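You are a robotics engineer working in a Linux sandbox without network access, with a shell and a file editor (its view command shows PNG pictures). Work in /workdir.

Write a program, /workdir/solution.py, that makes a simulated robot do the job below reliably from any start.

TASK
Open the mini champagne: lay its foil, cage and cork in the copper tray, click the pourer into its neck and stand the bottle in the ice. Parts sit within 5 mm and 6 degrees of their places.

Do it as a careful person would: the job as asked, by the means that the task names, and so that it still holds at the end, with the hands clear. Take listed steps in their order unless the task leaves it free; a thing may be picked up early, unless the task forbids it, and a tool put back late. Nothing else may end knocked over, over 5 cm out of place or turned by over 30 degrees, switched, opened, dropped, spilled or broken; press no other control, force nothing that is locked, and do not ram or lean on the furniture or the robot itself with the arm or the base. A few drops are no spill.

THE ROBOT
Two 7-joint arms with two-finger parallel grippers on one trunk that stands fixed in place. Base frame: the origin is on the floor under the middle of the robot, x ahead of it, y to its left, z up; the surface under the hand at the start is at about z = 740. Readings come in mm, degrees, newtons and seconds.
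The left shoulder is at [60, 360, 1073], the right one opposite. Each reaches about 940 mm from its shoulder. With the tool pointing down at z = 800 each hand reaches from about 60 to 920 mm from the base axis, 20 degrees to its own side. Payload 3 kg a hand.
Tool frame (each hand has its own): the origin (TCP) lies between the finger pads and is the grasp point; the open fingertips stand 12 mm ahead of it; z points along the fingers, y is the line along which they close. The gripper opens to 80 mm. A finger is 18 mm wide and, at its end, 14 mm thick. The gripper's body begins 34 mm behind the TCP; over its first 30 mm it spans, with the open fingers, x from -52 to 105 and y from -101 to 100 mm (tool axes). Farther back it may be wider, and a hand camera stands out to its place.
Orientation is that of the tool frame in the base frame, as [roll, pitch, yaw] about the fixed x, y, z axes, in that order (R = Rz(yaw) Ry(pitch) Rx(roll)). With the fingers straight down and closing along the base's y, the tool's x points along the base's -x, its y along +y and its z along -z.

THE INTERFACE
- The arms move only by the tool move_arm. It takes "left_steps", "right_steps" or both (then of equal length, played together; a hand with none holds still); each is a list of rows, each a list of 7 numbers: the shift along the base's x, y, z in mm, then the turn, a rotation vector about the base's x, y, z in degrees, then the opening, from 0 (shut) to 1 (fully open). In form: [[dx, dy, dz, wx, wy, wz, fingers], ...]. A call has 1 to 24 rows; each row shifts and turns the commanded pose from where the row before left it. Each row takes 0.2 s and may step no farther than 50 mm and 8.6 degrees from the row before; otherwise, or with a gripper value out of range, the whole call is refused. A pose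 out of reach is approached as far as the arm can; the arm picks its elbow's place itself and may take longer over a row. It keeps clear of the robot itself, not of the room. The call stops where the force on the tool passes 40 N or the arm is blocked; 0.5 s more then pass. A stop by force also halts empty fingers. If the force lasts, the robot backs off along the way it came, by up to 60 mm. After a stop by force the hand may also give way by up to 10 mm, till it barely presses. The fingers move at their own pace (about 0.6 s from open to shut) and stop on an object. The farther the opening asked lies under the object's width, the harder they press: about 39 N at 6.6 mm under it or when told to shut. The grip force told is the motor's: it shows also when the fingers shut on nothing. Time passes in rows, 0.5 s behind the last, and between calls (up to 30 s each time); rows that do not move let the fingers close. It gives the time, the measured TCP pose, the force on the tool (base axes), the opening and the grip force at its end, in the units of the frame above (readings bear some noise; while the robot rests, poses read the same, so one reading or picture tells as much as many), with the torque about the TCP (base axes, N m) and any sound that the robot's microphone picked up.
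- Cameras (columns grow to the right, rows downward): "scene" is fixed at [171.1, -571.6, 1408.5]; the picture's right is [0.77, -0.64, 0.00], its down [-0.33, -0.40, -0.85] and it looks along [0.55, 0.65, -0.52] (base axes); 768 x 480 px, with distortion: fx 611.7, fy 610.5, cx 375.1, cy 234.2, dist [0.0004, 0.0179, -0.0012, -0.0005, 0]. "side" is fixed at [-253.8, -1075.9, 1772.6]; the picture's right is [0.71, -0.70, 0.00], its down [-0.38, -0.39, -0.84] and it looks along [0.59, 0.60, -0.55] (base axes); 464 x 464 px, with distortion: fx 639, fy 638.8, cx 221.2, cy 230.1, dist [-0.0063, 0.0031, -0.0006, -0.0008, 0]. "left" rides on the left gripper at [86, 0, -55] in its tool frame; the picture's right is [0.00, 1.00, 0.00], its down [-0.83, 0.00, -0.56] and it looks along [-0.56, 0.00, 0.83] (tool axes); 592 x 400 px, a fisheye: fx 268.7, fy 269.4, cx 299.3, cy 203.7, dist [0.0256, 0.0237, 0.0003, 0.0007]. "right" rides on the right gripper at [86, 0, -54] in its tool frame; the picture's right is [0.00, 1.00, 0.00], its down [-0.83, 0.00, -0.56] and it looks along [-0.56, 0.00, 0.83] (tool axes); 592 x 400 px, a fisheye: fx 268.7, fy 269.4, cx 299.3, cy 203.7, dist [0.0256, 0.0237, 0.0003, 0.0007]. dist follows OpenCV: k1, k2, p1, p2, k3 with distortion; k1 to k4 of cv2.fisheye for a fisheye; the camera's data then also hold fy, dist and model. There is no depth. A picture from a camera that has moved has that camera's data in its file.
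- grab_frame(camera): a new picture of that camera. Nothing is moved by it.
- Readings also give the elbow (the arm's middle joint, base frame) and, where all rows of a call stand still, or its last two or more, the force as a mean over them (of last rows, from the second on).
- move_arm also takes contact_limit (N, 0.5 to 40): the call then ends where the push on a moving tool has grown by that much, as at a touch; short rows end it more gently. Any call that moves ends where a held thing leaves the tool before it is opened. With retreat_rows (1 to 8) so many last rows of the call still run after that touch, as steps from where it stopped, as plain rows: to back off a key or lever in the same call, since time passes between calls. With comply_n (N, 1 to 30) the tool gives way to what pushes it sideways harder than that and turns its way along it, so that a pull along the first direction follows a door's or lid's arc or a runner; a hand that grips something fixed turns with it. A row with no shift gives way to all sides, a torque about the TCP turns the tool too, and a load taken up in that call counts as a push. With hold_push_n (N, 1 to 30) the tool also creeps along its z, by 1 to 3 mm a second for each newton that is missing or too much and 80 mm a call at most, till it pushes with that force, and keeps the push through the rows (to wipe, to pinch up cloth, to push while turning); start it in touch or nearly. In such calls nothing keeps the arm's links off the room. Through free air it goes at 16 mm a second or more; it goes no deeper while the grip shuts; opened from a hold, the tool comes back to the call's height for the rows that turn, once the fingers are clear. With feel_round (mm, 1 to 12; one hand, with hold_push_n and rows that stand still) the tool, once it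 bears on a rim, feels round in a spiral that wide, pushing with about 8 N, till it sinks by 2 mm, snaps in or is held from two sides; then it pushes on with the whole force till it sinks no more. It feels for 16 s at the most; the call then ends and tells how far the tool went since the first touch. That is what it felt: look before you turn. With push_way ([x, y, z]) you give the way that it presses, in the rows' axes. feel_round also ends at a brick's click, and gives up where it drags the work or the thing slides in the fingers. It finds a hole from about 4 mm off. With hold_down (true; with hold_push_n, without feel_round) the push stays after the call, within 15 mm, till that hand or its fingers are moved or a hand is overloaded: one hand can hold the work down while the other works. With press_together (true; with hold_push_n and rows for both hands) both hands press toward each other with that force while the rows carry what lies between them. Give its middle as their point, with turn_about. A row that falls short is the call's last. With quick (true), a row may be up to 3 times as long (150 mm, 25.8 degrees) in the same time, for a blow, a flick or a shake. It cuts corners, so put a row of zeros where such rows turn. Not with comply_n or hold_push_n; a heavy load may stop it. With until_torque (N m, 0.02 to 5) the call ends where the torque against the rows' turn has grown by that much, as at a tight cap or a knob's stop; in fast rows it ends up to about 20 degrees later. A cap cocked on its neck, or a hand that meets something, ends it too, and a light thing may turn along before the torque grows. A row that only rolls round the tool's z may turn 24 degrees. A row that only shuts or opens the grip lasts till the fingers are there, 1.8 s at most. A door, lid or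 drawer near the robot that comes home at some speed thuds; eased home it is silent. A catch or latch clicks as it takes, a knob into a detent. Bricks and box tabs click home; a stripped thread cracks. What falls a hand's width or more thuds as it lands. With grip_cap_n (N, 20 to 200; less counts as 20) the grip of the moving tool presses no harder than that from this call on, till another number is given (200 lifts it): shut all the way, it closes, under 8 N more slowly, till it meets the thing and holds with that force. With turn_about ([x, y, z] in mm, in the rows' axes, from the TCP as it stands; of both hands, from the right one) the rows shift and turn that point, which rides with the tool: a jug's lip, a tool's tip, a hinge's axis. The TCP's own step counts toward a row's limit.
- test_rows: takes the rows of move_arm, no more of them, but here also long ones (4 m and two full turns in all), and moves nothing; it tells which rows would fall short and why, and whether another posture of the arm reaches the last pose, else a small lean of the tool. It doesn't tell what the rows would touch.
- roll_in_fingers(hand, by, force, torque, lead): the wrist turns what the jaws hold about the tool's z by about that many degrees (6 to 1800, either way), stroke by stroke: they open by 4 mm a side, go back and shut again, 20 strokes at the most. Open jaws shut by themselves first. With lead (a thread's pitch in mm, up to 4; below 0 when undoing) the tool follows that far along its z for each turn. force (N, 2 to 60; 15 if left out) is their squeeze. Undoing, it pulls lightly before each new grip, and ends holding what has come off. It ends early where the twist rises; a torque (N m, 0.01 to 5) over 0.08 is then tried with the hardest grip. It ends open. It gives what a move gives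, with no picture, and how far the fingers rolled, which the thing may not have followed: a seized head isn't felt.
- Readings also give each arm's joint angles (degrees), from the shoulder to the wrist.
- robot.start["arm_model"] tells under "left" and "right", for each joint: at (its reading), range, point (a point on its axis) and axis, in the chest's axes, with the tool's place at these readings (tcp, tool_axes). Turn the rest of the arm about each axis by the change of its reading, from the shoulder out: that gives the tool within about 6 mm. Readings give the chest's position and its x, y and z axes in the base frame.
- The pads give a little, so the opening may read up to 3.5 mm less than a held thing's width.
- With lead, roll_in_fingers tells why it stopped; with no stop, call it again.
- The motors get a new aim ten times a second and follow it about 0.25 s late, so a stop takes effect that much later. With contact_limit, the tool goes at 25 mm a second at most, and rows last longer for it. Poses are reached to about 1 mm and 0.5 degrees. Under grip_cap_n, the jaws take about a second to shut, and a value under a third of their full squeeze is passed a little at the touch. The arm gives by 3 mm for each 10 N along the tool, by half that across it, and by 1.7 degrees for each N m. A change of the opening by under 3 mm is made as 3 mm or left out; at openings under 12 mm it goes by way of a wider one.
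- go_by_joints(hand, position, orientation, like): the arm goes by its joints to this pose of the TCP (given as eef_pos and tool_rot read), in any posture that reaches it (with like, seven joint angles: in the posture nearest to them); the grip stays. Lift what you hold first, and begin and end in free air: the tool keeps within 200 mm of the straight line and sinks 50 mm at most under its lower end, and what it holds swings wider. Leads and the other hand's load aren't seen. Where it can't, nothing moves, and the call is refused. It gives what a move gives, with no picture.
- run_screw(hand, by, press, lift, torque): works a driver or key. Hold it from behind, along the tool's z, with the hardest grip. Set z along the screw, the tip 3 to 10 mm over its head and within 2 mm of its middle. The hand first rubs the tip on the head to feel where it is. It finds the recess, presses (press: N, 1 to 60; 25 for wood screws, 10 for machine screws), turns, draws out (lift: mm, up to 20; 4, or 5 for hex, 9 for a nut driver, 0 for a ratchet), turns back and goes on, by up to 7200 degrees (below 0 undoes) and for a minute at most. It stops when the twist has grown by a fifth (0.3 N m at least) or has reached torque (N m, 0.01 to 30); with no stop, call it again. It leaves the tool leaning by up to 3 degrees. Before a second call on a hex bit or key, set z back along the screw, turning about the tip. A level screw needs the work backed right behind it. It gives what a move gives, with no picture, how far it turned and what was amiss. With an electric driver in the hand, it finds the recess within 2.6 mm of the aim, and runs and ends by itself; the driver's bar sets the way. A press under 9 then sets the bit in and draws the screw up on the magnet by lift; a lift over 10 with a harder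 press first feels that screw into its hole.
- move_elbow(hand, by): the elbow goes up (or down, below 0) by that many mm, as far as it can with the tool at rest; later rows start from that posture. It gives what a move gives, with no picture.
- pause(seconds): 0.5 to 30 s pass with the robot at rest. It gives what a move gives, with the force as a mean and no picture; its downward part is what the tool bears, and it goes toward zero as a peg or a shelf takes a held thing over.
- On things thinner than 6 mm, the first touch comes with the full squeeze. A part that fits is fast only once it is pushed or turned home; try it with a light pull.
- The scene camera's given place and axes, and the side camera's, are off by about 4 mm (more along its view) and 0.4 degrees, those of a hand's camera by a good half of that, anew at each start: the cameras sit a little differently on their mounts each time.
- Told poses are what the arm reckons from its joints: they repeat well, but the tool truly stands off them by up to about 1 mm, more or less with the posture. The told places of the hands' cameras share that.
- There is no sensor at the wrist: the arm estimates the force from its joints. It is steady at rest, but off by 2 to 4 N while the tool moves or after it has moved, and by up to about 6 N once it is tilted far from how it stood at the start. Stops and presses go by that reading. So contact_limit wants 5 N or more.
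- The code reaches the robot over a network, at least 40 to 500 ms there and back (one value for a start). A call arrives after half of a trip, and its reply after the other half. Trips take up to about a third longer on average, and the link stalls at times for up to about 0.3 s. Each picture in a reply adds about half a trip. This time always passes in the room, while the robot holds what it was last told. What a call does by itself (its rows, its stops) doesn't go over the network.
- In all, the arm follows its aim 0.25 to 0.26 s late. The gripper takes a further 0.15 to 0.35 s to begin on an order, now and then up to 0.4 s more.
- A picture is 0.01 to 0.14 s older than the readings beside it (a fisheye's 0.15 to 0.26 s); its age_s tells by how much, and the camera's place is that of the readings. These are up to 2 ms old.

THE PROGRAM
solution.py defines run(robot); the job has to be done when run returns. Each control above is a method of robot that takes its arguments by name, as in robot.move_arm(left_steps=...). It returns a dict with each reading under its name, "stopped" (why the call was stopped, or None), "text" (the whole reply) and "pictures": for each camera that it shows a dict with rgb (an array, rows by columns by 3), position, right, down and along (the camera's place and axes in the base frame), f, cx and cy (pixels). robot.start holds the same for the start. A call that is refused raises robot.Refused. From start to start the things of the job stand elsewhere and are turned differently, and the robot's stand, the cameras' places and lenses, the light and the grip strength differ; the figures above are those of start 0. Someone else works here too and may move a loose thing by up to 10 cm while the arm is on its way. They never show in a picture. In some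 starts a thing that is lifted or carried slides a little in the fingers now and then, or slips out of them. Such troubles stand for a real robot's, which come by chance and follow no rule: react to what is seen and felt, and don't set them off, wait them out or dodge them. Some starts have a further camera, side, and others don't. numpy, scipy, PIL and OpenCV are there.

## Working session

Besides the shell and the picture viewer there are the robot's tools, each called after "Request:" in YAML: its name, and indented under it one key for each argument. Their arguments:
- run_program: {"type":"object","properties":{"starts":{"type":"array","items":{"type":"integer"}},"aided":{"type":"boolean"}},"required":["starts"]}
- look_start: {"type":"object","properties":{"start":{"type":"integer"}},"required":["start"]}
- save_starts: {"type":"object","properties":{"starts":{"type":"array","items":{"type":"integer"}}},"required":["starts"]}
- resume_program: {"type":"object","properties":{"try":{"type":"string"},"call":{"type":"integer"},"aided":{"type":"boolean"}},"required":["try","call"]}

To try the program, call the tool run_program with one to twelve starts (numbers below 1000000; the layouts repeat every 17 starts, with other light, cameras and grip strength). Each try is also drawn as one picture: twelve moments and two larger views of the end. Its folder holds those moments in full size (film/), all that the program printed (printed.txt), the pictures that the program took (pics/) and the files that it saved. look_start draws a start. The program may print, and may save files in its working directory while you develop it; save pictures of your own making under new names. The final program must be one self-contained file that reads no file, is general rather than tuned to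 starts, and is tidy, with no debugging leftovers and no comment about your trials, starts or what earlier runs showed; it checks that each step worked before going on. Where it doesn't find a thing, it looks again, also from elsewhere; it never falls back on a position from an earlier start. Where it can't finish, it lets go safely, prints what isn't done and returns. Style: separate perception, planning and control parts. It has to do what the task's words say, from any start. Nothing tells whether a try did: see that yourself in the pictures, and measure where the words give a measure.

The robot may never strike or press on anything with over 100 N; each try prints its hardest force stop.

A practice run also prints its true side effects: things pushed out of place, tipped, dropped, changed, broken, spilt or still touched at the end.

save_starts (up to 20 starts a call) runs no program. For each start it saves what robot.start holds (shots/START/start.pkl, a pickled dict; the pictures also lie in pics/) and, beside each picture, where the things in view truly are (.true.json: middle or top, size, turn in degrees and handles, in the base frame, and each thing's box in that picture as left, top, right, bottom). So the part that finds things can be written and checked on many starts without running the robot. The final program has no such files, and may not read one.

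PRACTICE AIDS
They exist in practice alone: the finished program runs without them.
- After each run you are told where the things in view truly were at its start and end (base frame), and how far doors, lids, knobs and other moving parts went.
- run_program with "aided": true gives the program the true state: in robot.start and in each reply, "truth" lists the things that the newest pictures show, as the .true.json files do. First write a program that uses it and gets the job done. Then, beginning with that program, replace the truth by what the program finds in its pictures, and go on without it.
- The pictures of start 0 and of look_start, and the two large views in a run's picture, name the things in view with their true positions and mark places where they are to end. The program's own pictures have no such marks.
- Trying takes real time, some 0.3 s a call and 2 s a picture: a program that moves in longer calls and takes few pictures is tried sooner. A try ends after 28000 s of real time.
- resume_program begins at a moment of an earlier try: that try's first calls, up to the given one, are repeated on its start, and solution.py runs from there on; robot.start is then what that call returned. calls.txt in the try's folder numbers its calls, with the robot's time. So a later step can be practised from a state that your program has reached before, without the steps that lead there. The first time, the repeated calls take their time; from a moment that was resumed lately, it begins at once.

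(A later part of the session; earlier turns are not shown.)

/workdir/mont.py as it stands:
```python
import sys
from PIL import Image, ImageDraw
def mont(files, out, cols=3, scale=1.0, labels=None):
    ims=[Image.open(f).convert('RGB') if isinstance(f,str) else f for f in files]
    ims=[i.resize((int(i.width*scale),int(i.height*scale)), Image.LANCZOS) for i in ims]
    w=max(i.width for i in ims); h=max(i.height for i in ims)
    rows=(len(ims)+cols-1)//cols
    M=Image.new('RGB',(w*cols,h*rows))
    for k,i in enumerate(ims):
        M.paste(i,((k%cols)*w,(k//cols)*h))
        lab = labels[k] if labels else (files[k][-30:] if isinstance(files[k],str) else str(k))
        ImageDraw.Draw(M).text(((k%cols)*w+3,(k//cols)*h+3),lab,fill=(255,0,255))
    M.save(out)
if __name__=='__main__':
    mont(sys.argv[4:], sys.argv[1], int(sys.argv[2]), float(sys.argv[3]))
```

```bash
cd /workdir && cat src/c_see.py
```

```text
# ======================================================================================
# Perception
# ======================================================================================

PAINTS = ('copper', 'cork', 'gold', 'foil', 'red', 'ice', 'glass', 'dark', 'light', 'busy', 'label', 'level')
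LENS_FIELD = 60.0       # half the angle of the lens's picture circle
RING = towards(np.arange(0.0, 360.0, 7.5))
HEADINGS = np.arange(0.0, 360.0, 10.0)
CELL = 10.0
AREA_X, AREA_Y = np.arange(150, 1100, CELL), np.arange(-700, 550, CELL)
AREA = lattice(AREA_X, AREA_Y, [TABLE])      # the part of the table's plane that the arms could reach


def ramp(value, zero, one):
    return np.clip((value - zero) / (one - zero), 0, 1)


def blurred(image, sigma):
    return cv2.GaussianBlur(image, (0, 0), sigma)


def sampled(image, pixels):
    return cv2.remap(image, pixels.astype(np.float32), None, cv2.INTER_LINEAR, borderMode=cv2.BORDER_REPLICATE)


def sort_colours(image):
    """How well each pixel of a white-balanced picture matches each paint."""
    hue, saturation, value = cv2.split(cv2.cvtColor(blurred(image, 0.7), cv2.COLOR_RGB2HSV))

    def tint(middle, width, least):
        return ramp(np.abs(wrap(hue - middle)), 1.25 * width, 0.75 * width) * ramp(saturation, 0.6 * least, 1.2 * least)

    level = np.log(value + 0.02)
    dark = ramp(level, np.log(0.45), np.log(0.17))
    busy = ramp(blurred(np.abs(level - blurred(level, 2)), 4), 0.012, 0.035)
    label = tint(38, 16, 0.12) * ramp(saturation, 0.45, 0.35) * (1 - dark)
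    cork = tint(28, 7, 0.32)
    gold = np.maximum(tint(44, 9, 0.3), 0.5 * cork)     # where gold mirrors copper it looks like cork
    foil = np.maximum(gold, tint(31, 11, 0.36))
    glass = np.maximum(tint(120, 45, 0.09), 0.7 * dark)
    return np.dstack([tint(11, 10, 0.24), cork, gold, foil, tint(356, 10, 0.45), tint(208, 18, 0.1) * (1 - dark), glass, dark,
                      ramp(level, np.log(0.35), np.log(0.9)), busy, label, level / 2])


class View:
    """A picture from a hand's fisheye camera. `blockers` are the solids that may hide things in it."""

    def __init__(self, picture, mount_error=Pose(), blockers=()):
        axes = np.array([picture[key] for key in ('right', 'down', 'along')], float).T
        self.pose = Pose(picture['position'], Rotation.from_matrix(axes).as_matrix()) @ mount_error
        self.eye = self.pose.at
        self.focal = np.array([picture['f'], picture['fy']])
        self.centre = np.array([picture['cx'], picture['cy']])
        self.angles = np.linspace(0, np.pi, 1000)
        self.spans = self.angles * np.polyval([*picture['dist'][3::-1], 1], np.minimum(self.angles, 1.3) ** 2)
        image = np.asarray(picture['rgb'], np.float32) / 255
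        self.size = np.array(image.shape[1::-1])
        middling = image[::4, ::4][np.abs(image[::4, ::4].mean(-1) - 0.55) < 0.33]
        self.image = image / np.median(middling / middling.mean(-1, keepdims=True), axis=0)
        self.paints = sort_colours(self.image)
        # One ray for each block of 4 x 4 pixels, and how far the camera sees along it.
        blocks = (np.dstack(np.meshgrid(*[np.arange(1.5, n + 1, 4) for n in self.size], indexing='ij')) - self.centre) / self.focal
        angle = np.interp(np.linalg.norm(blocks, axis=-1, keepdims=True), self.spans, self.angles)
        self.rays = np.dstack([unit(blocks) * np.sin(angle), np.cos(angle)]) @ self.pose.axes.T
        self.sight = np.where(np.degrees(angle[..., 0]) < LENS_FIELD, np.inf, 0)
        self.sight = self.behind(blockers).sight

    def behind(self, solids, blank=False):
        """This view with more solids in the way; with `blank`, their pixels show nothing at any distance."""
        view = copy(self)
        view.sight = self.sight.copy()
        for solid in solids:
            way, size = solid.pose.at - self.eye, np.linalg.norm(solid.half) + solid.pad
            aimed = (self.rays @ way > np.sqrt(max(way @ way - size * size, 0))) | (way @ way < size * size)
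            entry = solid.entry(self.eye, self.rays[aimed])
            view.sight[aimed] = np.minimum(view.sight[aimed], np.where(blank & np.isfinite(entry), 0, entry))
        return view

    def project(self, points):
        local = self.pose.local(points)
        off = np.hypot(local[..., 0], local[..., 1]) + 1e-9
        span = np.interp(np.arctan2(off, local[..., 2]), self.angles, self.spans)
        return local[..., :2] * (span / off)[..., None] * self.focal + self.centre

    def index(self, pixels):
        return np.moveaxis(np.clip(np.rint(pixels), 0, self.size - 1).astype(int), -1, 0)

    def shows(self, points, pixels):
        u, v = self.index(pixels)
        inside = (np.minimum(u, v) > 2) & (u < self.size[0] - 3) & (v < self.size[1] - 3)
        return inside & (np.linalg.norm(points - self.eye, axis=-1) < self.sight[u // 4, v // 4])

    def paint(self, pixels, paints):
        u, v = self.index(pixels)
        return self.paints[v, u, paints]

    def read(self, points, paints):
        """The match with the paints at these points (zero if hidden), and which points are in sight."""
        pixels = self.project(points)
        shown = self.shows(points, pixels)
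        return self.paint(pixels, paints) * shown, shown


class Appearance:
    """What a thing looks like.

    `probes` gives points that should show their paint (marked 1) and points that should not (0);
    `outline` gives points on its edges, with the edge's direction, the outward direction and the paint.
    """

    def match(self, poses, views):
        """From 0 to 1: how well the views show the thing at each of these poses."""
        sums = np.zeros((2, len(poses), 2))
        for view in views:
            points, paints, wanted = self.probes(poses, view.eye)
            sums += np.array(view.read(points, paints)) @ np.stack([wanted / wanted.sum(), (1 - wanted) / (1 - wanted).sum()], 1)
        inside, outside = (sums[0] / np.maximum(sums[1], (0.5, 0.2))).T
        return inside - outside

    def share_shown(self, pose, view):
        points, paints, wanted = self.probes(pose[None], view.eye)
        return view.read(points, paints)[1][0, wanted > 0].mean()

    def search(self, poses, views, step, swing=0.0):
        """The best matching pose near any of the given ones, and its match."""
        poses = poses[np.argsort(-self.match(poses, views))[:12]]
        moves = lattice((0, -1, 1), (0, -1, 1), (0, -1, 1) if swing else (0,))
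        for scale in (0.6, 0.4, 0.25, 0.15):
            pivots = poses.place(self.pivot[None])
            near = Pose(pivots + moves * (step, step, 0) * scale, about(UP, moves[:, 2] * swing * scale))
            near = near @ poses[:, None].shifted(-pivots)
            values = self.match(near.flat(), views).reshape(len(poses), -1)
            poses = near[np.arange(len(poses)), values.argmax(1)]
        return poses[values.max(1).argmax()], values.max()

    def fit(self, pose, views, spread, frame=np.eye(3), blurs=(5, 2.5, 1.2, 0.8)):
        """The pose whose outline lies on the edges in the views, and the share of it that found an edge.

        `spread` tells how far the pose may be off, in shifts along and turns about the axes of `frame`.
        """
        pivot = pose.place(self.pivot[None])[0]
        stiffness, change = np.asarray(spread, float) ** -2, np.zeros(6)

        def posed(by):
            return Pose(pivot + by[..., :3] @ frame.T, turn(by[..., 3:] @ frame.T)) @ pose.shifted(-pivot)

        for blur in blurs:
            offsets = np.arange(-3 * blur - 4, 3 * blur + 4.1, 0.5)
            variants = posed(change + np.vstack([np.zeros(6), 0.1 * np.eye(6)]))
            slopes, strength, extent = map(np.concatenate, zip(*[self.edges(variants, view, offsets, blur) for view in views]))
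            step = np.zeros(6)
            for _ in range(12):
                weights = strength * np.exp(-0.5 * ((offsets - (slopes @ step)[:, None]) / blur) ** 2)
                mass = weights.sum(1)
                trust, aim = extent * mass / (mass + 0.6), weights @ offsets / (mass + 1e-9)
                pull = slopes.T * trust / (blur * blur * max(len(mass) / 60, 1))
                step = np.linalg.solve(pull @ slopes + np.diag(stiffness), pull @ aim - stiffness * change)
            change += step
        return posed(change), extent @ (mass > 0.3) / max(extent.sum(), 15)

    def edges(self, variants, view, offsets, blur):
        """For each outline point: how the variants move it, the edge strength across it, and how little its edge is foreshortened."""
        points, along, outward, paints = self.outline(variants[0], view.eye)
        places = variants[0].place(points)
        pixels = view.project(places)
        shown = view.shows(places, pixels)
        if not shown.any():
            return np.zeros((0, 6)), np.zeros((0, len(offsets))), np.zeros(0)
        points, along, outward, paints, pixels = (a[shown] for a in (points, along, outward, paints, pixels))
        ahead, aside = (view.project(variants[0].place(points + 0.2 * way)) - pixels for way in (along, outward))
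        across = unit(ahead)[:, ::-1] * (1, -1)
        across *= np.sign(np.sum(across * aside, 1, keepdims=True))
        slopes = np.sum((view.project(variants[1:].place(points)) - pixels) * across, -1).T / 0.1
        profile = pixels[:, None] + offsets[:, None] * across[:, None]
        contrast = np.linalg.norm(gaussian_filter1d(sampled(view.image, profile), max(1.4, blur / 1.5), axis=1, order=1), axis=2)
        inner, outer = (view.paint(profile + side * across[:, None], paints[:, None]) for side in (-2.2, 2.2))
        strength = contrast * ramp(inner - outer, 0.05, 0.45)
        extent = np.linalg.norm(ahead, axis=1) * np.linalg.norm(places[shown] - view.eye, axis=1) / (0.2 * view.focal[0])
        return slopes, (strength / (strength.max(1, keepdims=True) + 0.005)) ** 2, np.minimum(extent, 1)


def spread_over(weights, count):
    """Flat indices of so many cells of a grid, spread over it as the weights say."""
    rows = np.cumsum(weights.sum(1) + 1e-9)
    rows = np.searchsorted(rows / rows[-1], (np.arange(count) + 0.5) / count)
    columns = np.cumsum(weights[rows] + 1e-9, axis=1)
    shares = (np.arange(1, count + 1) * 0.618) % 1
    return rows * weights.shape[1] + np.argmax(columns > shares[:, None] * columns[:, -1:], axis=1)


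class RoundAppearance(Appearance):
    """A turned shape."""
    INSIDE, OUTSIDE = 48, 30

    def __init__(self, shape):
        self.shape, self.pivot = shape, UP * shape.length / 2
        self.paints = np.array([PAINTS.index(paint) if paint else -1 for paint in shape.paints])

    def paint_at(self, heights):
        return self.paints[np.searchsorted(self.shape.heights, heights) - 1]

    def solid_at(self, points, margin=0.0):
        radii = np.interp(points[..., 2], self.shape.heights, self.shape.radii, 0, 0)
        return (self.paint_at(points[..., 2]) >= 0) & (level_distance(points, 0) < radii - margin)

    @cache
    def marks_from(self, slant, distance):
        """Points on the shape and just beside it, with their paints, as seen from this far off its axis."""
        cell, reach = max(1.0, self.shape.length / 80), self.shape.length / 2 + self.shape.radius
        grid = [np.arange(-half, half, cell) for half in (1.2 * reach, 1.5 * self.shape.radius + 6, reach)]
        points = lattice(*grid).reshape(*map(len, grid), 3)[:, :, ::-1]
        points[..., :2] *= 1 - points[..., 2:] / distance
        points = points @ about(EY, slant).T + self.pivot
        solid = self.solid_at(points)
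        covered = solid.any(-1)
        beyond, nearest = distance_transform_edt(~covered, return_indices=True)
        depth = solid.argmax(-1)[tuple(nearest)]
        marks = np.take_along_axis(points, depth[..., None, None], 2)[:, :, 0]
        heights = marks[tuple(nearest)][..., 2]
        paints = self.paint_at(heights)
        # Shiny surfaces, and glass most of all, show their own colour only where they face the camera.
        facing = 1 / np.hypot(1, np.hypot(*np.gradient(blurred(depth.astype(float), 1))))
        telling = facing * np.where(np.isin(paints, [PAINTS.index('glass'), PAINTS.index('dark')]), 0.4, 1)
        zones = ((telling * (distance_transform_edt(covered) * cell > 2.5), self.INSIDE),
                 (np.abs(beyond * cell - 4.5) < cell, self.OUTSIDE))
        chosen = np.concatenate([spread_over(weights * (heights > 0), count) for weights, count in zones])
        return marks.reshape(-1, 3)[chosen], paints.ravel()[chosen]

    def probes(self, poses, eye):
        sight = eye - poses.place(self.pivot[None])[:, 0]
        side = unit(np.cross(poses.z, sight))
        facing = Pose(poses.at, np.stack([np.cross(side, poses.z), side, poses.z], -1))
        slants = 10 * np.rint(angle_between(poses.z, unit(sight)) / 10)
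        lengths = np.clip(np.rint(2 * np.linalg.norm(sight, axis=1) / self.shape.length) / 2, 1, 3)
        kinds, kind = np.unique(np.stack([slants, lengths * self.shape.length], 1), axis=0, return_inverse=True)
        marks, paints = map(np.array, zip(*[self.marks_from(*each) for each in kinds]))
        return facing.place(marks[kind]), paints[kind], np.repeat([1.0, 0.0], (self.INSIDE, self.OUTSIDE))

    def outline(self, pose, eye):
        eye, shape = pose.local(eye), self.shape
        heights = np.concatenate([[0], shape.heights, [shape.length]])
        radii = np.concatenate([[0], shape.radii, [0]])
        paints = np.concatenate([self.paints[:1], self.paints[:-1], self.paints[-2:-1]])
        out, up = unit(np.stack([np.diff(heights), -np.diff(radii)], 1)).T
        limit = (out * radii[:-1] + up * (heights[:-1] - eye[2]))
        facing = np.outer(out, RING @ eye) > limit[:, None]
        edges = []
        for i in np.flatnonzero(paints >= 0):
            ends = [(radii[j], heights[j]) for j in (i, i + 1)]
            slant = np.subtract(*ends[::-1])
            if abs(limit[i]) < out[i] * np.hypot(*eye[:2]):
                spread = np.degrees(np.arccos(limit[i] / (out[i] * np.hypot(*eye[:2]))))
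                count = int(np.linalg.norm(slant) // 2) + 1
                for way in towards(bearing(eye) + np.array([-spread, spread])):
                    for radius, height in ends[0] + np.outer((np.arange(count) + 0.5) / count, slant):
                        edges.append((way * radius + UP * height, unit(way * slant[0] + UP * slant[1]), way * out[i] + UP * up[i], paints[i]))
            for (radius, height), other, sign in zip(ends, (i - 1, i + 1), (-1, 1)):
                if radius:
                    away, border = unit(sign * slant), ~facing[other] | (paints[other] != paints[i])
                    creased = sign * (out[i] * up[other] - up[i] * out[other]) > 0.6
                    for k in np.flatnonzero(facing[i] & (border | creased))[::2 if radius < 16 else 1]:
                        paint = paints[i] if border[k] else PAINTS.index('level')
                        edges.append((RING[k] * radius + UP * height, np.cross(UP, RING[k]), RING[k] * away[0] + UP * away[1], paint))
< truncated lines 264-338 >
...bes

    def outline(self, pose, eye):
        eye, edges = pose.local(eye), []
        bucket = drum(59, 0, TRAY.bucket_top, x=TRAY.bucket_x)
        for track, normals, widening, sections in ((self.track, self.normals, np.sign(self.normals.round(3)), self.rim),
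                                                   (self.pivot, RING, RING, self.lip)):
            for section, sign in zip(map(np.array, sections), (1, -1)):
                points = track + section[:, :1, None] * widening + section[:, 1:, None] * UP
                lean = sign * np.sum((points - eye) * normals, -1) / (eye[2] - points[..., 2])
                points = points[lean.argmax(0), np.arange(len(normals))]
                hidden = bucket.entry(eye, unit(points - eye)) < np.linalg.norm(points - eye, axis=1)
                keep = ~hidden if sections is self.rim else lean[0] > -0.2
                edges.append((points[keep], np.cross(UP, normals)[keep], sign * normals[keep], np.zeros(keep.sum(), int)))
        return tuple(map(np.concatenate, zip(*edges)))

    def guesses(self, views):
        ice = sum(view.read(AREA[:, None] + 46 * RING[::4] + 88 * UP, PAINTS.index('ice'))[0].sum(1) for view in views)
        return (Pose(AREA[np.argsort(-ice)[:30], None], about(UP, HEADINGS)) @ Pose(-self.pivot)).flat()


def leaflet_appearance():
    """The leaflet's light, printed face against the table; the origin is under its lower edge."""
    half, slope = LEAFLET.half_width, LEAFLET.slope
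    edges = edge((-half, 0, 3), (half, 0, 3), -slope, 'light', 7)
    for side in (-half, half):
        edges += edge((side, 0, 3), side * EX + 3 * UP + 150 * slope, np.sign(side) * EX, 'light', 7)
    face = [(x * EX + up * slope, PAINTS.index('busy'), 1) for x, up in lattice(np.linspace(-170, 170, 6), (50, 130, 210))]
    return EdgedAppearance(edges, (0, 0, 0), 11, face)


@cache
def appearance_of(shape):
    return TrayAppearance() if shape is TRAY else leaflet_appearance() if shape is LEAFLET else RoundAppearance(shape)


def plain_surface(view, seeds):
    """For each point of AREA: 1 if the view shows the plain surface that the seeds lie on, -1 if not, 0 if hidden."""
    level = np.log(blurred(view.image, 1.2) + 0.02)
    plain = (np.hypot(*np.gradient(level.mean(2))) < 0.02) & (np.ptp(level, axis=2) < 0.16)
    _, patches = cv2.connectedComponents(cv2.erode(plain.astype(np.uint8), np.ones((3, 3))), connectivity=4)
    points = np.vstack([seeds, AREA])
    pixels = view.project(points)
    shown, (u, v) = view.shows(points, pixels), view.index(pixels)
    patch, level = patches[v, u] * shown, level[v, u].mean(-1)
    sown = np.flatnonzero(patch[:len(seeds)])
    if len(sown) < 8:
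        return np.zeros(len(AREA))
    unusual = np.abs(level - np.median(level[sown]))
    same = np.isin(patch, patch[sown][unusual[sown] < 0.15]) & (unusual < 0.45)
    return np.where(same, 1, -1 * shown)[len(seeds):]


def label_evidence(pose, view):
    """For each degree round the bottle: above zero where the view shows the label, below where it shows glass."""
    normals = towards(np.arange(360.0))
    points = pose.place((BOTTLE.radius * normals[:, None] + np.outer(LABEL_HEIGHTS, UP)).reshape(-1, 3))
    label, shown = (a.reshape(360, -1) for a in view.read(points, PAINTS.index('label')))
    eye = pose.local(view.eye)
    facing = normals @ unit(eye * (1, 1, 0)) - BOTTLE.radius / np.hypot(*eye[:2])
    face_on = 0.05 * ramp(facing, 0.25, 0.6) + ramp(facing, 0.6, 0.9) ** 2
    side_on = ramp(angle_between(unit(eye - UP * np.mean(LABEL_HEIGHTS)), UP), 22, 45)
    return face_on * side_on * ramp(np.linalg.norm(eye), 120, 300) * np.mean(2 * label - shown, 1)


def wire_match(view, poses, points, along):
    """For each pose: how many of the points lie on a thin grey line that runs `along`."""
    places = poses.place(points)
    pixels = view.project(places)
    across = unit(view.project(poses.place(points + 0.5 * along)) - pixels)[..., ::-1] * (1, -1)
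    red, _, blue = cv2.split(np.log(blurred(view.image, 0.7) + 0.05))
    cues = np.dstack([blue, -0.5 * blue, blue - red])       # lighter, darker or greyer than what is behind it
    on, left, right = (sampled(cues, pixels + side * across) for side in (0, -2.5, 2.5))
    ridge = np.maximum(on - np.maximum(left, right), 0).max(-1)
    return np.sum(np.tanh(ridge / 0.14) * view.shows(places, pixels), 1)


def cage_twist(pose, view):
    """By how much a cage in the fingers is turned about its axis from this pose. Its two rings tell where its legs are to be sought."""
    around, crown, twists = np.cross(UP, RING), Pose(34.5 * UP), np.arange(-40.0, 40.1)
    ways = np.stack([unit(np.cross(pose.z, view.eye - pose.at)), pose.z])
    poses = pose.shifted(lattice(np.arange(-2, 2.1, 0.25), np.arange(-12, 5, 0.4)) @ ways)
    pose = poses[wire_match(view, poses, 10.5 * RING + crown.at, around).argmax()]
    view = view.behind([drum(14, 24, 35).moved(pose)])
    poses = pose @ crown @ Pose(axes=turn(lattice(*[np.arange(-12, 12.1, 0.75)] * 2, [0]))) @ crown.inverse()
    pose = poses[wire_match(view, poses, 15.2 * RING + 0.7 * UP, around).argmax()]
    legs = 15.2 * towards(np.arange(45.0, 360, 90))[:, None] + np.outer(np.linspace(3, 29, 20), UP)
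    matches = wire_match(view, pose @ Pose(axes=about(UP, twists)), legs.reshape(-1, 3), UP)
    return twists[np.argmax(gaussian_filter1d(matches, 1) - 0.2 * np.abs(twists))]


def resting_poses(shape, middles, ground):
    """The ways in which a loose part may rest with its middle over these points: a stack for each way."""
    lying = about(UP, HEADINGS[::2]) @ about(EY, 90)
    return [shape.resting(middles[:, None], axes, ground[:, None]).flat() for axes in (np.eye(3)[None], HEAD_DOWN[None], lying)]


class Scene:
    """What is known of the things and of the table."""
    FOUND = 0.45    # the least match at which a thing counts as seen

    def __init__(self):
        self.poses = {}     # of the things that stand by themselves
        self.bases = {FOIL: BOTTLE, CAGE: BOTTLE, CORK: BOTTLE, POURER: STAND}
        self.sightings = {}
        self.label = np.zeros(360)
        self.bare = np.zeros(len(AREA))

    def whole(self, thing):
        return self.bases.get(thing, thing)

    def pose(self, thing):
        base = self.whole(thing)
        return self.poses[base] @ Pose(UP * SEATS.get((thing, base), 0))

    def shape(self, thing):
        return dressed(thing, tuple(part for part, base in self.bases.items() if base is thing))

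    def solids(self, *without):
        things = [t for t in (*self.poses, *self.bases) if self.whole(t) in self.poses and not {t, self.whole(t)} & {*without}]
        return [solid.moved(self.pose(thing)) for thing in things for solid in thing.solids]

    def put(self, thing, pose):
        """Notes that a thing has come to stand somewhere else."""
        self.take(thing)
        self.poses[thing] = pose

    def take(self, thing):
        self.label *= 0.1 if thing is BOTTLE else 1
        self.sightings.pop(self.whole(thing), None)
        self.bases.pop(thing, None)
        self.poses.pop(thing, None)

    def seat(self, part, base):
        self.take(part)
        self.bases[part] = base

    def settled(self, shape, pose):
        """The pose at which a thing comes to rest that is let go at this one."""
        if shape in (TRAY, LEAFLET, STAND):
            return Pose((*pose.at[:2], TABLE), about(UP, pose.yaw))
        tilt, tilts = angle_between(pose.z, UP), np.array((0, 180, *shape.tilts))
        rest = tilts[np.argmin(np.abs(tilts - tilt) + 15 * (tilts % 180 == 0))]
        centre = shape.middle(pose) if rest % 180 else pose.at + pose.z * shape.length * (rest > 0)
        return shape.resting(centre, about(unit(np.cross(UP, pose.z)), rest - tilt) @ pose.axes, self.ground(centre[None])[0])

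    def misplacement(self, thing):
        """How far the farther end of a thing is from where it belongs in the tray."""
        ends = np.outer((0, thing.length), UP)
        return level_distance(self.pose(thing).place(ends), (self.pose(TRAY) @ IN_TRAY[thing]).place(ends)).max() + 50 * (
            self.pose(thing).z @ IN_TRAY[thing].z < 0.9)

    def label_is_clear(self):
        """Whether an edge of the label has been seen squarely, so that the bottle's turn is well known."""
        beside = np.arange(4, 14)
        return max(min(self.label[edge - side * beside].mean(), -self.label[edge + side * beside].mean())
                   for edge, side in zip(LABEL_EDGES, (-1, 1))) > 0.2

    def ground(self, points):
        """The height of what a part would rest on at these points."""
        local = self.poses[TRAY].local(points)
        in_tray = np.all(np.abs(local[:, :2]) < TRAY.half, axis=1)
        off = level_distance(local, (TRAY.bucket_x, 0, 0))
        return TABLE + np.select([off < TRAY.well_radius - 8, off < TRAY.bucket_radius - 8, in_tray], [TRAY.well_floor, TRAY.ice, TRAY.floor])

    def table(self):
        """Where in AREA the table is known to be, as a grid."""
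        table = binary_closing(self.bare.reshape(len(AREA_X), -1) > 0)
        shadowed = TRAY.solids[1].moved(self.poses[TRAY]).distance(AREA) < 60
        return table | (binary_fill_holes(table) & shadowed.reshape(table.shape))

    def room(self, without):
        """For each point of AREA: how far it is from the table's edge and from anything else on the table."""
        room = distance_transform_edt(self.table()).ravel() * CELL
        for solid in self.solids(without):
            room = np.minimum(room, solid.distance(AREA + 10 * UP))
        return room

    def clutter_distance(self):
        """For each point of AREA: how far it is from whatever stands behind the bare part of the table."""
        table = self.table()
        return distance_transform_edt(table | ~np.maximum.accumulate(table, axis=0)).ravel() * CELL

    def map_table(self, view):
        tray = appearance_of(TRAY)
        seeds = self.poses[TRAY].place(tray.track + 30 * tray.normals)
        self.bare += plain_surface(view.behind(self.solids()), seeds)
        for thing, pose in self.poses.items():
            footprint = np.min([solid.distance(pose.local(AREA)) for solid in thing.solids], axis=0)
            self.bare[footprint < 18] = 1

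    def share_shown(self, thing, view, step=np.zeros(3)):
        """How much of a thing the view shows, or would show after the camera has made this step."""
        return appearance_of(self.shape(thing)).share_shown(self.poses[thing].shifted(-step), view)

    def in_sight(self, thing, view):
        return self.share_shown(thing, view.behind(self.solids(thing))) > 0.5

    def refine(self, thing, pose, views):
        if thing in (TRAY, LEAFLET):
            spread = (4, 4, 0.7, 0.1, 0.1, 2)
        elif thing in (BOTTLE, STAND):
            spread = (4, 4, 0.7, 0.4, 0.4, 0.001)
        else:
            spread = (4, 4, 0.7, 0.5, 0.5, 0.001) if abs(pose.z[2]) > 0.7 else (4, 4, 0.7, 0.001, 8, 8)
        frame = np.eye(3) if abs(pose.z[2]) > 0.7 else about(UP, bearing(pose.z))
        return appearance_of(self.shape(thing)).fit(pose, views, spread, frame)

    def confirm(self, thing, view):
        """Measures a thing at about its known place. False if it is not there."""
        appearance, known = appearance_of(self.shape(thing)), self.settled(thing, self.poses[thing])
        view = view.behind(self.solids(thing))
        swing = 4 if thing in (TRAY, LEAFLET) else 20 if abs(known.z[2]) < 0.7 else 0
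        pose, match = appearance.search(known.shifted(lattice(*[(0, -5, 5, -10, 10)] * 2, [0])), [view], 5, swing)
        if match < self.FOUND:
            return False
        pose, _ = self.refine(thing, pose, [view])
        earlier = self.sightings.get(thing, [])[-2:] if pose.near(known, 5, 12) else []
        if earlier:
            pose, _ = self.refine(thing, known, earlier + [view])
        self.note(thing, pose, earlier + [view])
        return True

    def note(self, thing, pose, views):
        known = self.poses.get(thing)
        moved = known is None or not pose.near(known, 12, 6)
        if thing is TRAY and known is not None and moved:
            for other in [t for t in IN_TRAY if t in self.poses and self.ground(self.poses[t].at[None])[0] > TABLE]:
                self.put(other, pose @ known.inverse() @ self.poses[other])
        if thing is BOTTLE:
            self.label = self.label * (0.02 if moved else 1) + sum(label_evidence(pose, view) for view in views[0 if moved else -1:])
            stripe = ramp(np.abs(wrap(np.arange(360) - np.mean(LABEL_EDGES))) - np.ptp(LABEL_EDGES) / 2, 2, -2)
            score = np.array([self.label @ np.roll(stripe, shift) for shift in range(360)])
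            best = towards(np.arange(360.0)[score > score.max() - 0.002 * np.ptp(score) - 1e-9])
            shift = int(np.rint(bearing(best.sum(0))))
            pose, self.label = pose @ Pose(axes=about(UP, shift)), np.roll(self.label, -shift)
        else:
            pose = self.settled(thing, pose)
        self.poses[thing], self.sightings[thing] = pose, views

    def find(self, thing, views):
        """Looks for a thing anywhere in the views. False if it is not seen."""
        appearance = appearance_of(self.shape(thing))
        clear = [view.behind(self.solids(thing, TRAY), blank=True).behind(self.solids(thing)) for view in views]
        if thing is TRAY:
            ways = [(appearance.guesses(views), 10)]
        elif thing is LEAFLET:
            around = AREA[::2][np.abs(level_distance(AREA[::2], self.poses[TRAY].at) - 205) < 125]
            around = around[np.rint(around[:, 0] / CELL) % 2 == 0]
            facing = bearing(around - self.poses[TRAY].at)[:, None] - 90 + np.arange(-60, 61, 8)
            ways = [(Pose(around[:, None], about(UP, facing)).flat(), 8)]
        elif thing in (BOTTLE, STAND):
            ways = [(Pose(AREA), 0)]
        else:
            middles = (AREA[:, None] + lattice(*[(0, CELL / 2)] * 2, [0])).reshape(-1, 3)
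            ground = self.ground(middles)
            probes = middles[:, None] + (ground[:, None] - TABLE + np.array([14, 30]))[..., None] * UP
            paint = PAINTS.index(thing.paints[-1])
            likely = np.argsort(-sum(view.read(probes, paint)[0].max(1) for view in clear))[:600]
            ways = list(zip(resting_poses(thing, middles[likely], ground[likely]), (0, 0, 20)))
        found = []
        for guesses, swing in ways:
            pose, match = appearance.search(guesses, clear, 22 if thing is LEAFLET else CELL, swing)
            if match > self.FOUND:
                pose, support = self.refine(thing, pose, clear)
                if support > 0.4:
                    found.append((support + appearance.match(pose[None], clear)[0], pose))
        if found:
            self.note(thing, max(found, key=lambda way: way[0])[1], [view.behind(self.solids(thing)) for view in views])
        return bool(found)
```

```bash
cd /workdir && sed -n 262,340p src/c_see.py; cat dev/q24.py; cat dev/q25.py; cat dev/lib.py
```

```text
                        paint = paints[i] if border[k] else PAINTS.index('level')
                        edges.append((RING[k] * radius + UP * height, np.cross(UP, RING[k]), RING[k] * away[0] + UP * away[1], paint))
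        points, along, outward, paints = map(np.array, zip(*edges))
        sights = points + unit(eye - points) * np.linspace(2, 1.2 * shape.length, 40)[:, None, None]
        keep = ~self.solid_at(sights, 0.3).any(0)
        # At its rim, glass mirrors what is behind it, and so looks slimmer than it is.
        points[(paints == PAINTS.index('glass')) & (level_distance(points, 0) > 22) & (points[:, 2] > 3), :2] *= 0.92
        return points[keep], along[keep], outward[keep], paints[keep]


def edge(start, end, outward, paint, spacing):
    """Rows of point, direction, outward direction and paint along a straight edge."""
    start, end = np.array(start, float), np.array(end, float)
    count = max(int(np.linalg.norm(end - start) / spacing), 1)
    return [(start + (end - start) * (i + 0.5) / count, unit(end - start), np.array(outward, float), PAINTS.index(paint))
            for i in range(count)]


class EdgedAppearance(Appearance):
    """A thing whose edges are the same from wherever it is seen."""

    def __init__(self, edges, pivot, margin, extra=()):
        self.edges_, self.pivot = tuple(map(np.array, zip(*edges))), np.array(pivot, float)
        self.marks = [(point + side * margin * outward, paint, side < 0)
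                      for point, _, outward, paint in edges[::3] for side in (-1, 1)] + list(extra)

    def probes(self, poses, eye):
        points, paints, wanted = map(np.array, zip(*self.marks))
        return poses.place(points), paints, 1.0 * wanted

    def outline(self, pose, eye):
        return self.edges_


def pad_appearance(mount):
    """The dark pads of the fully open fingers, in the tool's frame."""
    edges = []
    for side in (1, -1):
        for start, end, outward in (((8.8, 42, 9.9), (8.8, 48.6, 9.9), UP), ((8.8, 49.6, 8.9), (8.8, 49.6, -3.6), EY),
                                    ((6.8, 48.6, -5.2), (-7.8, 48.6, -5.2), EY), ((-8.8, 47.6, -5.2), (-8.8, 41.5, -5.2), -UP)):
            edges += edge(*np.array([start, end, outward]) * (1, side, 1), 'dark', 0.8)
    return EdgedAppearance(edges, mount, 1.0)


def calibrate_camera(picture, tool):
    """How a hand's camera sits off its told place, from where it sees the hand's own pads."""
    view = View(picture)
    pads = pad_appearance(tool.local(view.eye))
    guesses = tool @ Pose(lattice(*[np.arange(-10.0, 10.1)] * 3))
    points, _, outward, _ = pads.edges_
    inner, outer = (sampled(view.image, view.project(guesses.place(points + side * outward))).mean(-1) + 0.02 for side in (-0.9, 0.9))
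    best = ramp(np.log(outer / inner), 0.05, 0.4).sum(1).argmax()
    seen, _ = pads.fit(guesses[best], [view], (3, 3, 3, 0.2, 0.2, 0.2), tool.axes, (2, 1.2, 0.8))
    return view.pose.inverse() @ tool @ seen.inverse() @ view.pose


class TrayAppearance(Appearance):
    """The tray's rim and the bucket's lip: of each, the outer and the inner side's section (outward, up)."""
    pivot = np.array([TRAY.bucket_x, 0, 0])
    rim = [(-2.4, 2), (0.2, 17.5), (0.1, 20.3)], [(-3, 19.5), (-7.8, 4.5)]
    lip = [(62.8, 96.4)], [(59.4, 96)]

    def __init__(self):
        corners = np.repeat(np.array([(1, 1), (-1, 1), (-1, -1), (1, -1)]) * (TRAY.half - TRAY.corner), 4, axis=0)
        angles = (np.arange(4)[:, None] * 90 + np.arange(0, 91, 30)).ravel()
        track = [(*corner, 0, angle) for corner, angle in zip(corners, angles)]
        for a, b, angle in zip(corners[3::4], np.roll(corners, -4, 0)[::4], angles[3::4]):
            track += [(*point, 0, angle) for point in np.linspace(a, b, int(np.linalg.norm(b - a) / 7))[1:-1]]
        self.normals = towards(np.array(track)[:, 3])
        self.track = np.array(track)[:, :3] + TRAY.corner * self.normals
        marks = {('ice', 1): self.pivot + 46 * RING[::4] + 88 * UP, ('ice', 0): self.pivot + 74 * RING[::6] + 96 * UP,
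                 ('dark', 1): lattice((30, 70, 110), (-52, 0, 52), (TRAY.floor,)),
                 ('copper', 1): (self.track - 2 * self.normals + 12 * UP)[::4],
                 ('dark', 0): (self.track + 20 * self.normals)[1::8], ('copper', 0): (self.track + 12 * self.normals + 9 * UP)[::8]}
        self.marks = [(point, PAINTS.index(paint), wanted) for (paint, wanted), points in marks.items() for point in points]

    probes = EdgedAppearance.probes

    def outline(self, pose, eye):
exec(open('lib.py').read())
rows=[]
for run in [(40,s) for s in (110,112,113,114,116,117,119,120,121)]+[(48,s) for s in (111,112,113,118,122,125)]:
    S=rundata(run)['snaps']
    for k,x in enumerate(S):
        if x['side']!='right' or x['load'] or 'tray' not in x['truth']: continue
        names=[p for p in (*PARTS,BOTTLE) if p.name in x['poses'] and p.name in x['truth'] and level_distance(x['poses'][p.name][0],(Pose(*x['poses']['tray'])@IN_TRAY[p]).at)<6]
        if not names: continue
        s=snap(run,k+1); sc=s.scene(); tt=s.truth['tray']; T=Pose(tt['centre'],about(UP,tt['yaw']))
        tray=None
        for p in names:
            mid=p.middle(sc.poses[p]); d=np.linalg.norm(mid-s.view.eye); off=angle_between(unit(mid-s.view.eye),s.view.pose.z)
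            if not sc.in_sight(p,s.view) and p is not BOTTLE or d>340 or off>35: continue
            if tray is None: tray,ts=sc.refine(TRAY,sc.poses[TRAY],[s.view.behind(sc.solids(TRAY))])
            q,sup=sc.refine(p,sc.poses[p],[s.view.behind(sc.solids(p))])
            c=np.array(s.truth[p.name]['centre'],float); true=T.local(c)[:2]
            m=q.at+q.z*(95 if p is BOTTLE else p.length/2)
            w=unit((mid-s.view.eye)*(1,1,0)); F=np.stack([w,np.cross(UP,w),UP],1)
            site=T.local(c); 
            rows.append(dict(run=run,k=k+1,p=p.name,d=d,slant=angle_between(unit(s.view.eye-mid),UP),rel=np.linalg.norm(tray.local(m)[:2]-true),pe=(m-c)@F,te=((tray.place((site*(1,1,0))[None])[0]-c*(1,1,0)-740*UP)@F),sup=sup,ts=ts,sh=sc.share_shown(TRAY,s.view.behind(sc.solids(TRAY)))))
pickle.dump(rows,open('/tmp/rows.pkl','wb'))
for r in rows:
    if r['rel']>3: print(r['run'],r['k'],r['p'],*[np.round(r[k],1) for k in ('d','slant','rel','pe','te','sup','ts','sh')])
for p in ('foil','cage','cork'):
  for lo,hi in ((0,20),(20,40),(40,55),(55,90)):
    R=[r for r in rows if r['p']==p and lo<=r['slant']<hi]
    if R: print(p,lo,len(R),'part',np.mean([r['pe'] for r in R],0).round(1),np.std([r['pe'] for r in R],0).round(1),'tray',np.mean([r['te'] for r in R],0).round(1),np.std([r['te'] for r in R],0).round(1))
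exec(open('lib.py').read())
ims=[]
for run,k,n in [((40,110),14,'cage'),((40,112),23,'cage'),((40,119),39,'foil'),((48,113),50,'foil'),((40,120),45,'foil'),((48,125),29,'cork'),((40,121),29,'foil'),((48,122),32,'cage')]:
    s=snap(run,k); sc=s.scene(); p=SHAPES[n]; v=s.view.behind(sc.solids(p)); q,sup=sc.refine(p,sc.poses[p],[v]); app=appearance_of(p)
    c=np.array(s.truth[n]['centre'],float); t=sc.poses[p].shifted((c-p.middle(sc.poses[p]))*(1,1,0))
    im=draw(v,[outl(app,t,v),outl(app,q,v)],s=6,pad=60); im=im.resize((450,int(450*im.height/im.width))); ims.append(im); print(n,(sc.poses[p].at-t.at).round(1),(q.at-t.at).round(1))
W=Image.new('RGB',(1800,1100))
for i,im in enumerate(ims): W.paste(im,(450*(i%4),550*(i//4)))
W.save('/tmp/a.png')
# loads src/*.py as one namespace and adds drawing helpers
import sys,pickle,json,glob,time,os; sys.path.insert(0,'/workdir')
for _f in sorted(glob.glob('/workdir/src/*.py')): exec(compile(open(_f).read(),_f,'exec'))
from PIL import Image
from mont import mont
np.set_printoptions(precision=2,suppress=True,linewidth=200)
def start(s): return pickle.load(open(f'/workdir/shots/{s}/start.pkl','rb'))
def tool_of(st,h): return Pose(st[h+'_eef_pos'],Rotation.from_euler('xyz',st[h+'_tool_rot'],degrees=True).as_matrix())
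def truth_of(s):
    T={}
    for c in ('right','left','scene','side'):
        try:
            for t in json.load(open(f'/workdir/shots/{s}/pics/000_{c}.true.json'))['things']: T[t['name']]=t
        except FileNotFoundError: pass
    return T
def pic_of(png):
    d=json.load(open(png[:-4]+'.json')); d['rgb']=np.array(Image.open(png).convert('RGB')); return d
def draw(v,sets,s=3,crop=True,pad=20,base=None):
    im=cv2.resize((np.clip(v.image if base is None else base,0,1)*255).astype(np.uint8),None,fx=s,fy=s,interpolation=cv2.INTER_CUBIC); U=[]
    for P,col in zip(sets,[(0,255,0),(255,0,255),(0,255,255),(255,0,0),(255,255,0),(0,0,255)]*5):
        px=v.project(P); px=px[v.shows(P,px)]; uv=(px+.5)*s-.5; U.append(uv)
        for u in uv: cv2.circle(im,(int(round(u[0])),int(round(u[1]))),1,col,-1)
    U=np.concatenate(U)
    if crop and len(U): lo=np.maximum(U.min(0)-pad,0).astype(int); hi=(U.max(0)+pad).astype(int); im=im[lo[1]:hi[1],lo[0]:hi[0]]
    return Image.fromarray(im)
def outl(app,pose,v): return pose.place(app.outline(pose,v.eye)[0])
SHAPES={t.name:t for t in (TRAY,LEAFLET,STAND,BOTTLE,FOIL,CAGE,CORK,POURER)}
class Snap:
    """one picture of a run with the program's state before it"""
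    def __init__(s,d,st):
        s.d=d; s.st=st; s.side=d['side']; r=d['reading']; s.tool=tool_of(r,s.side); s.width=r[s.side+'_width']; s.truth=d['truth']; s.n=d['n']
        o='left' if s.side=='right' else 'right'
        s.other=Arm(st,o).solids(np.array(r[o+'_joint angles']),r[o+'_width'])
        s.view=View(d['picture'],Pose(*d['mount']),hand_solids(s.tool,s.width)).behind(s.other)
        s.held=d['load'] and Pose(*d['load'][1]); s.load=d['load'] and SHAPES[d['load'][0]]
    def scene(s):
        sc=Scene(); sc.poses={SHAPES[k]:Pose(*v) for k,v in s.d['poses'].items()}; sc.bases={SHAPES[k]:SHAPES[v] for k,v in s.d['bases'].items()}; sc.bare=s.d['bare'].astype(float); return sc
def rundir(n): return glob.glob(f'/workdir/runs/{n:03d}_*' if isinstance(n,int) else '/workdir/runs/%03d_start%d'%n)[0]
_RUNS={}
def rundata(n):
    if n not in _RUNS:
        if len(_RUNS)>2: _RUNS.clear()
        _RUNS[n]=pickle.load(open(rundir(n)+'/snaps.pkl','rb'))
    return _RUNS[n]
def snap(n,i): d=rundata(n); return Snap(d['snaps'][i-1],d['start'])
def scatter(sets,xr,yr,title='',size=(620,420),lines=()):
    im=np.full((size[1],size[0],3),255,np.uint8)
    def px(x,y): return np.stack([(np.asarray(x)-xr[0])/(xr[1]-xr[0])*size[0],(yr[1]-np.asarray(y))/(yr[1]-yr[0])*size[1]],-1).astype(int)
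    for ax,r in enumerate((xr,yr)):
        st=next(s for s in (.25,.5,1,2,5,10,20,50,100) if (r[1]-r[0])/s<17)
        for v in np.arange(np.ceil(r[0]/st)*st,r[1],st):
            a,b=(px(v,yr[0]),px(v,yr[1])) if ax==0 else (px(xr[0],v),px(xr[1],v))
            cv2.line(im,tuple(map(int,a)),tuple(map(int,b)),(215,215,215) if v else (120,120,120),1); cv2.putText(im,f'{v:g}',(int(a[0])+2,int(a[1])-3),0,.38,(0,0,0))
    for (x,y),col in zip(sets,[(220,0,0),(0,0,220),(0,150,0),(200,120,0),(150,0,150),(0,160,160)]*9):
        for u in px(x,y): cv2.circle(im,tuple(map(int,u)),1,col,-1 if len(x)<1500 else 0) if len(x)<1500 else (0<=u[0]<size[0] and 0<=u[1]<size[1] and im.__setitem__((u[1],u[0]),col))
    for x,y in lines: cv2.polylines(im,[px(x,y).astype(np.int32)],False,(0,0,0),1)
    cv2.putText(im,title,(60,14),0,.5,(0,0,0)); return Image.fromarray(im)
def all_snaps(runs):
    for run in runs:
        for i in range(3,len(rundata(run)['snaps'])+1): yield run,i,snap(run,i)
```

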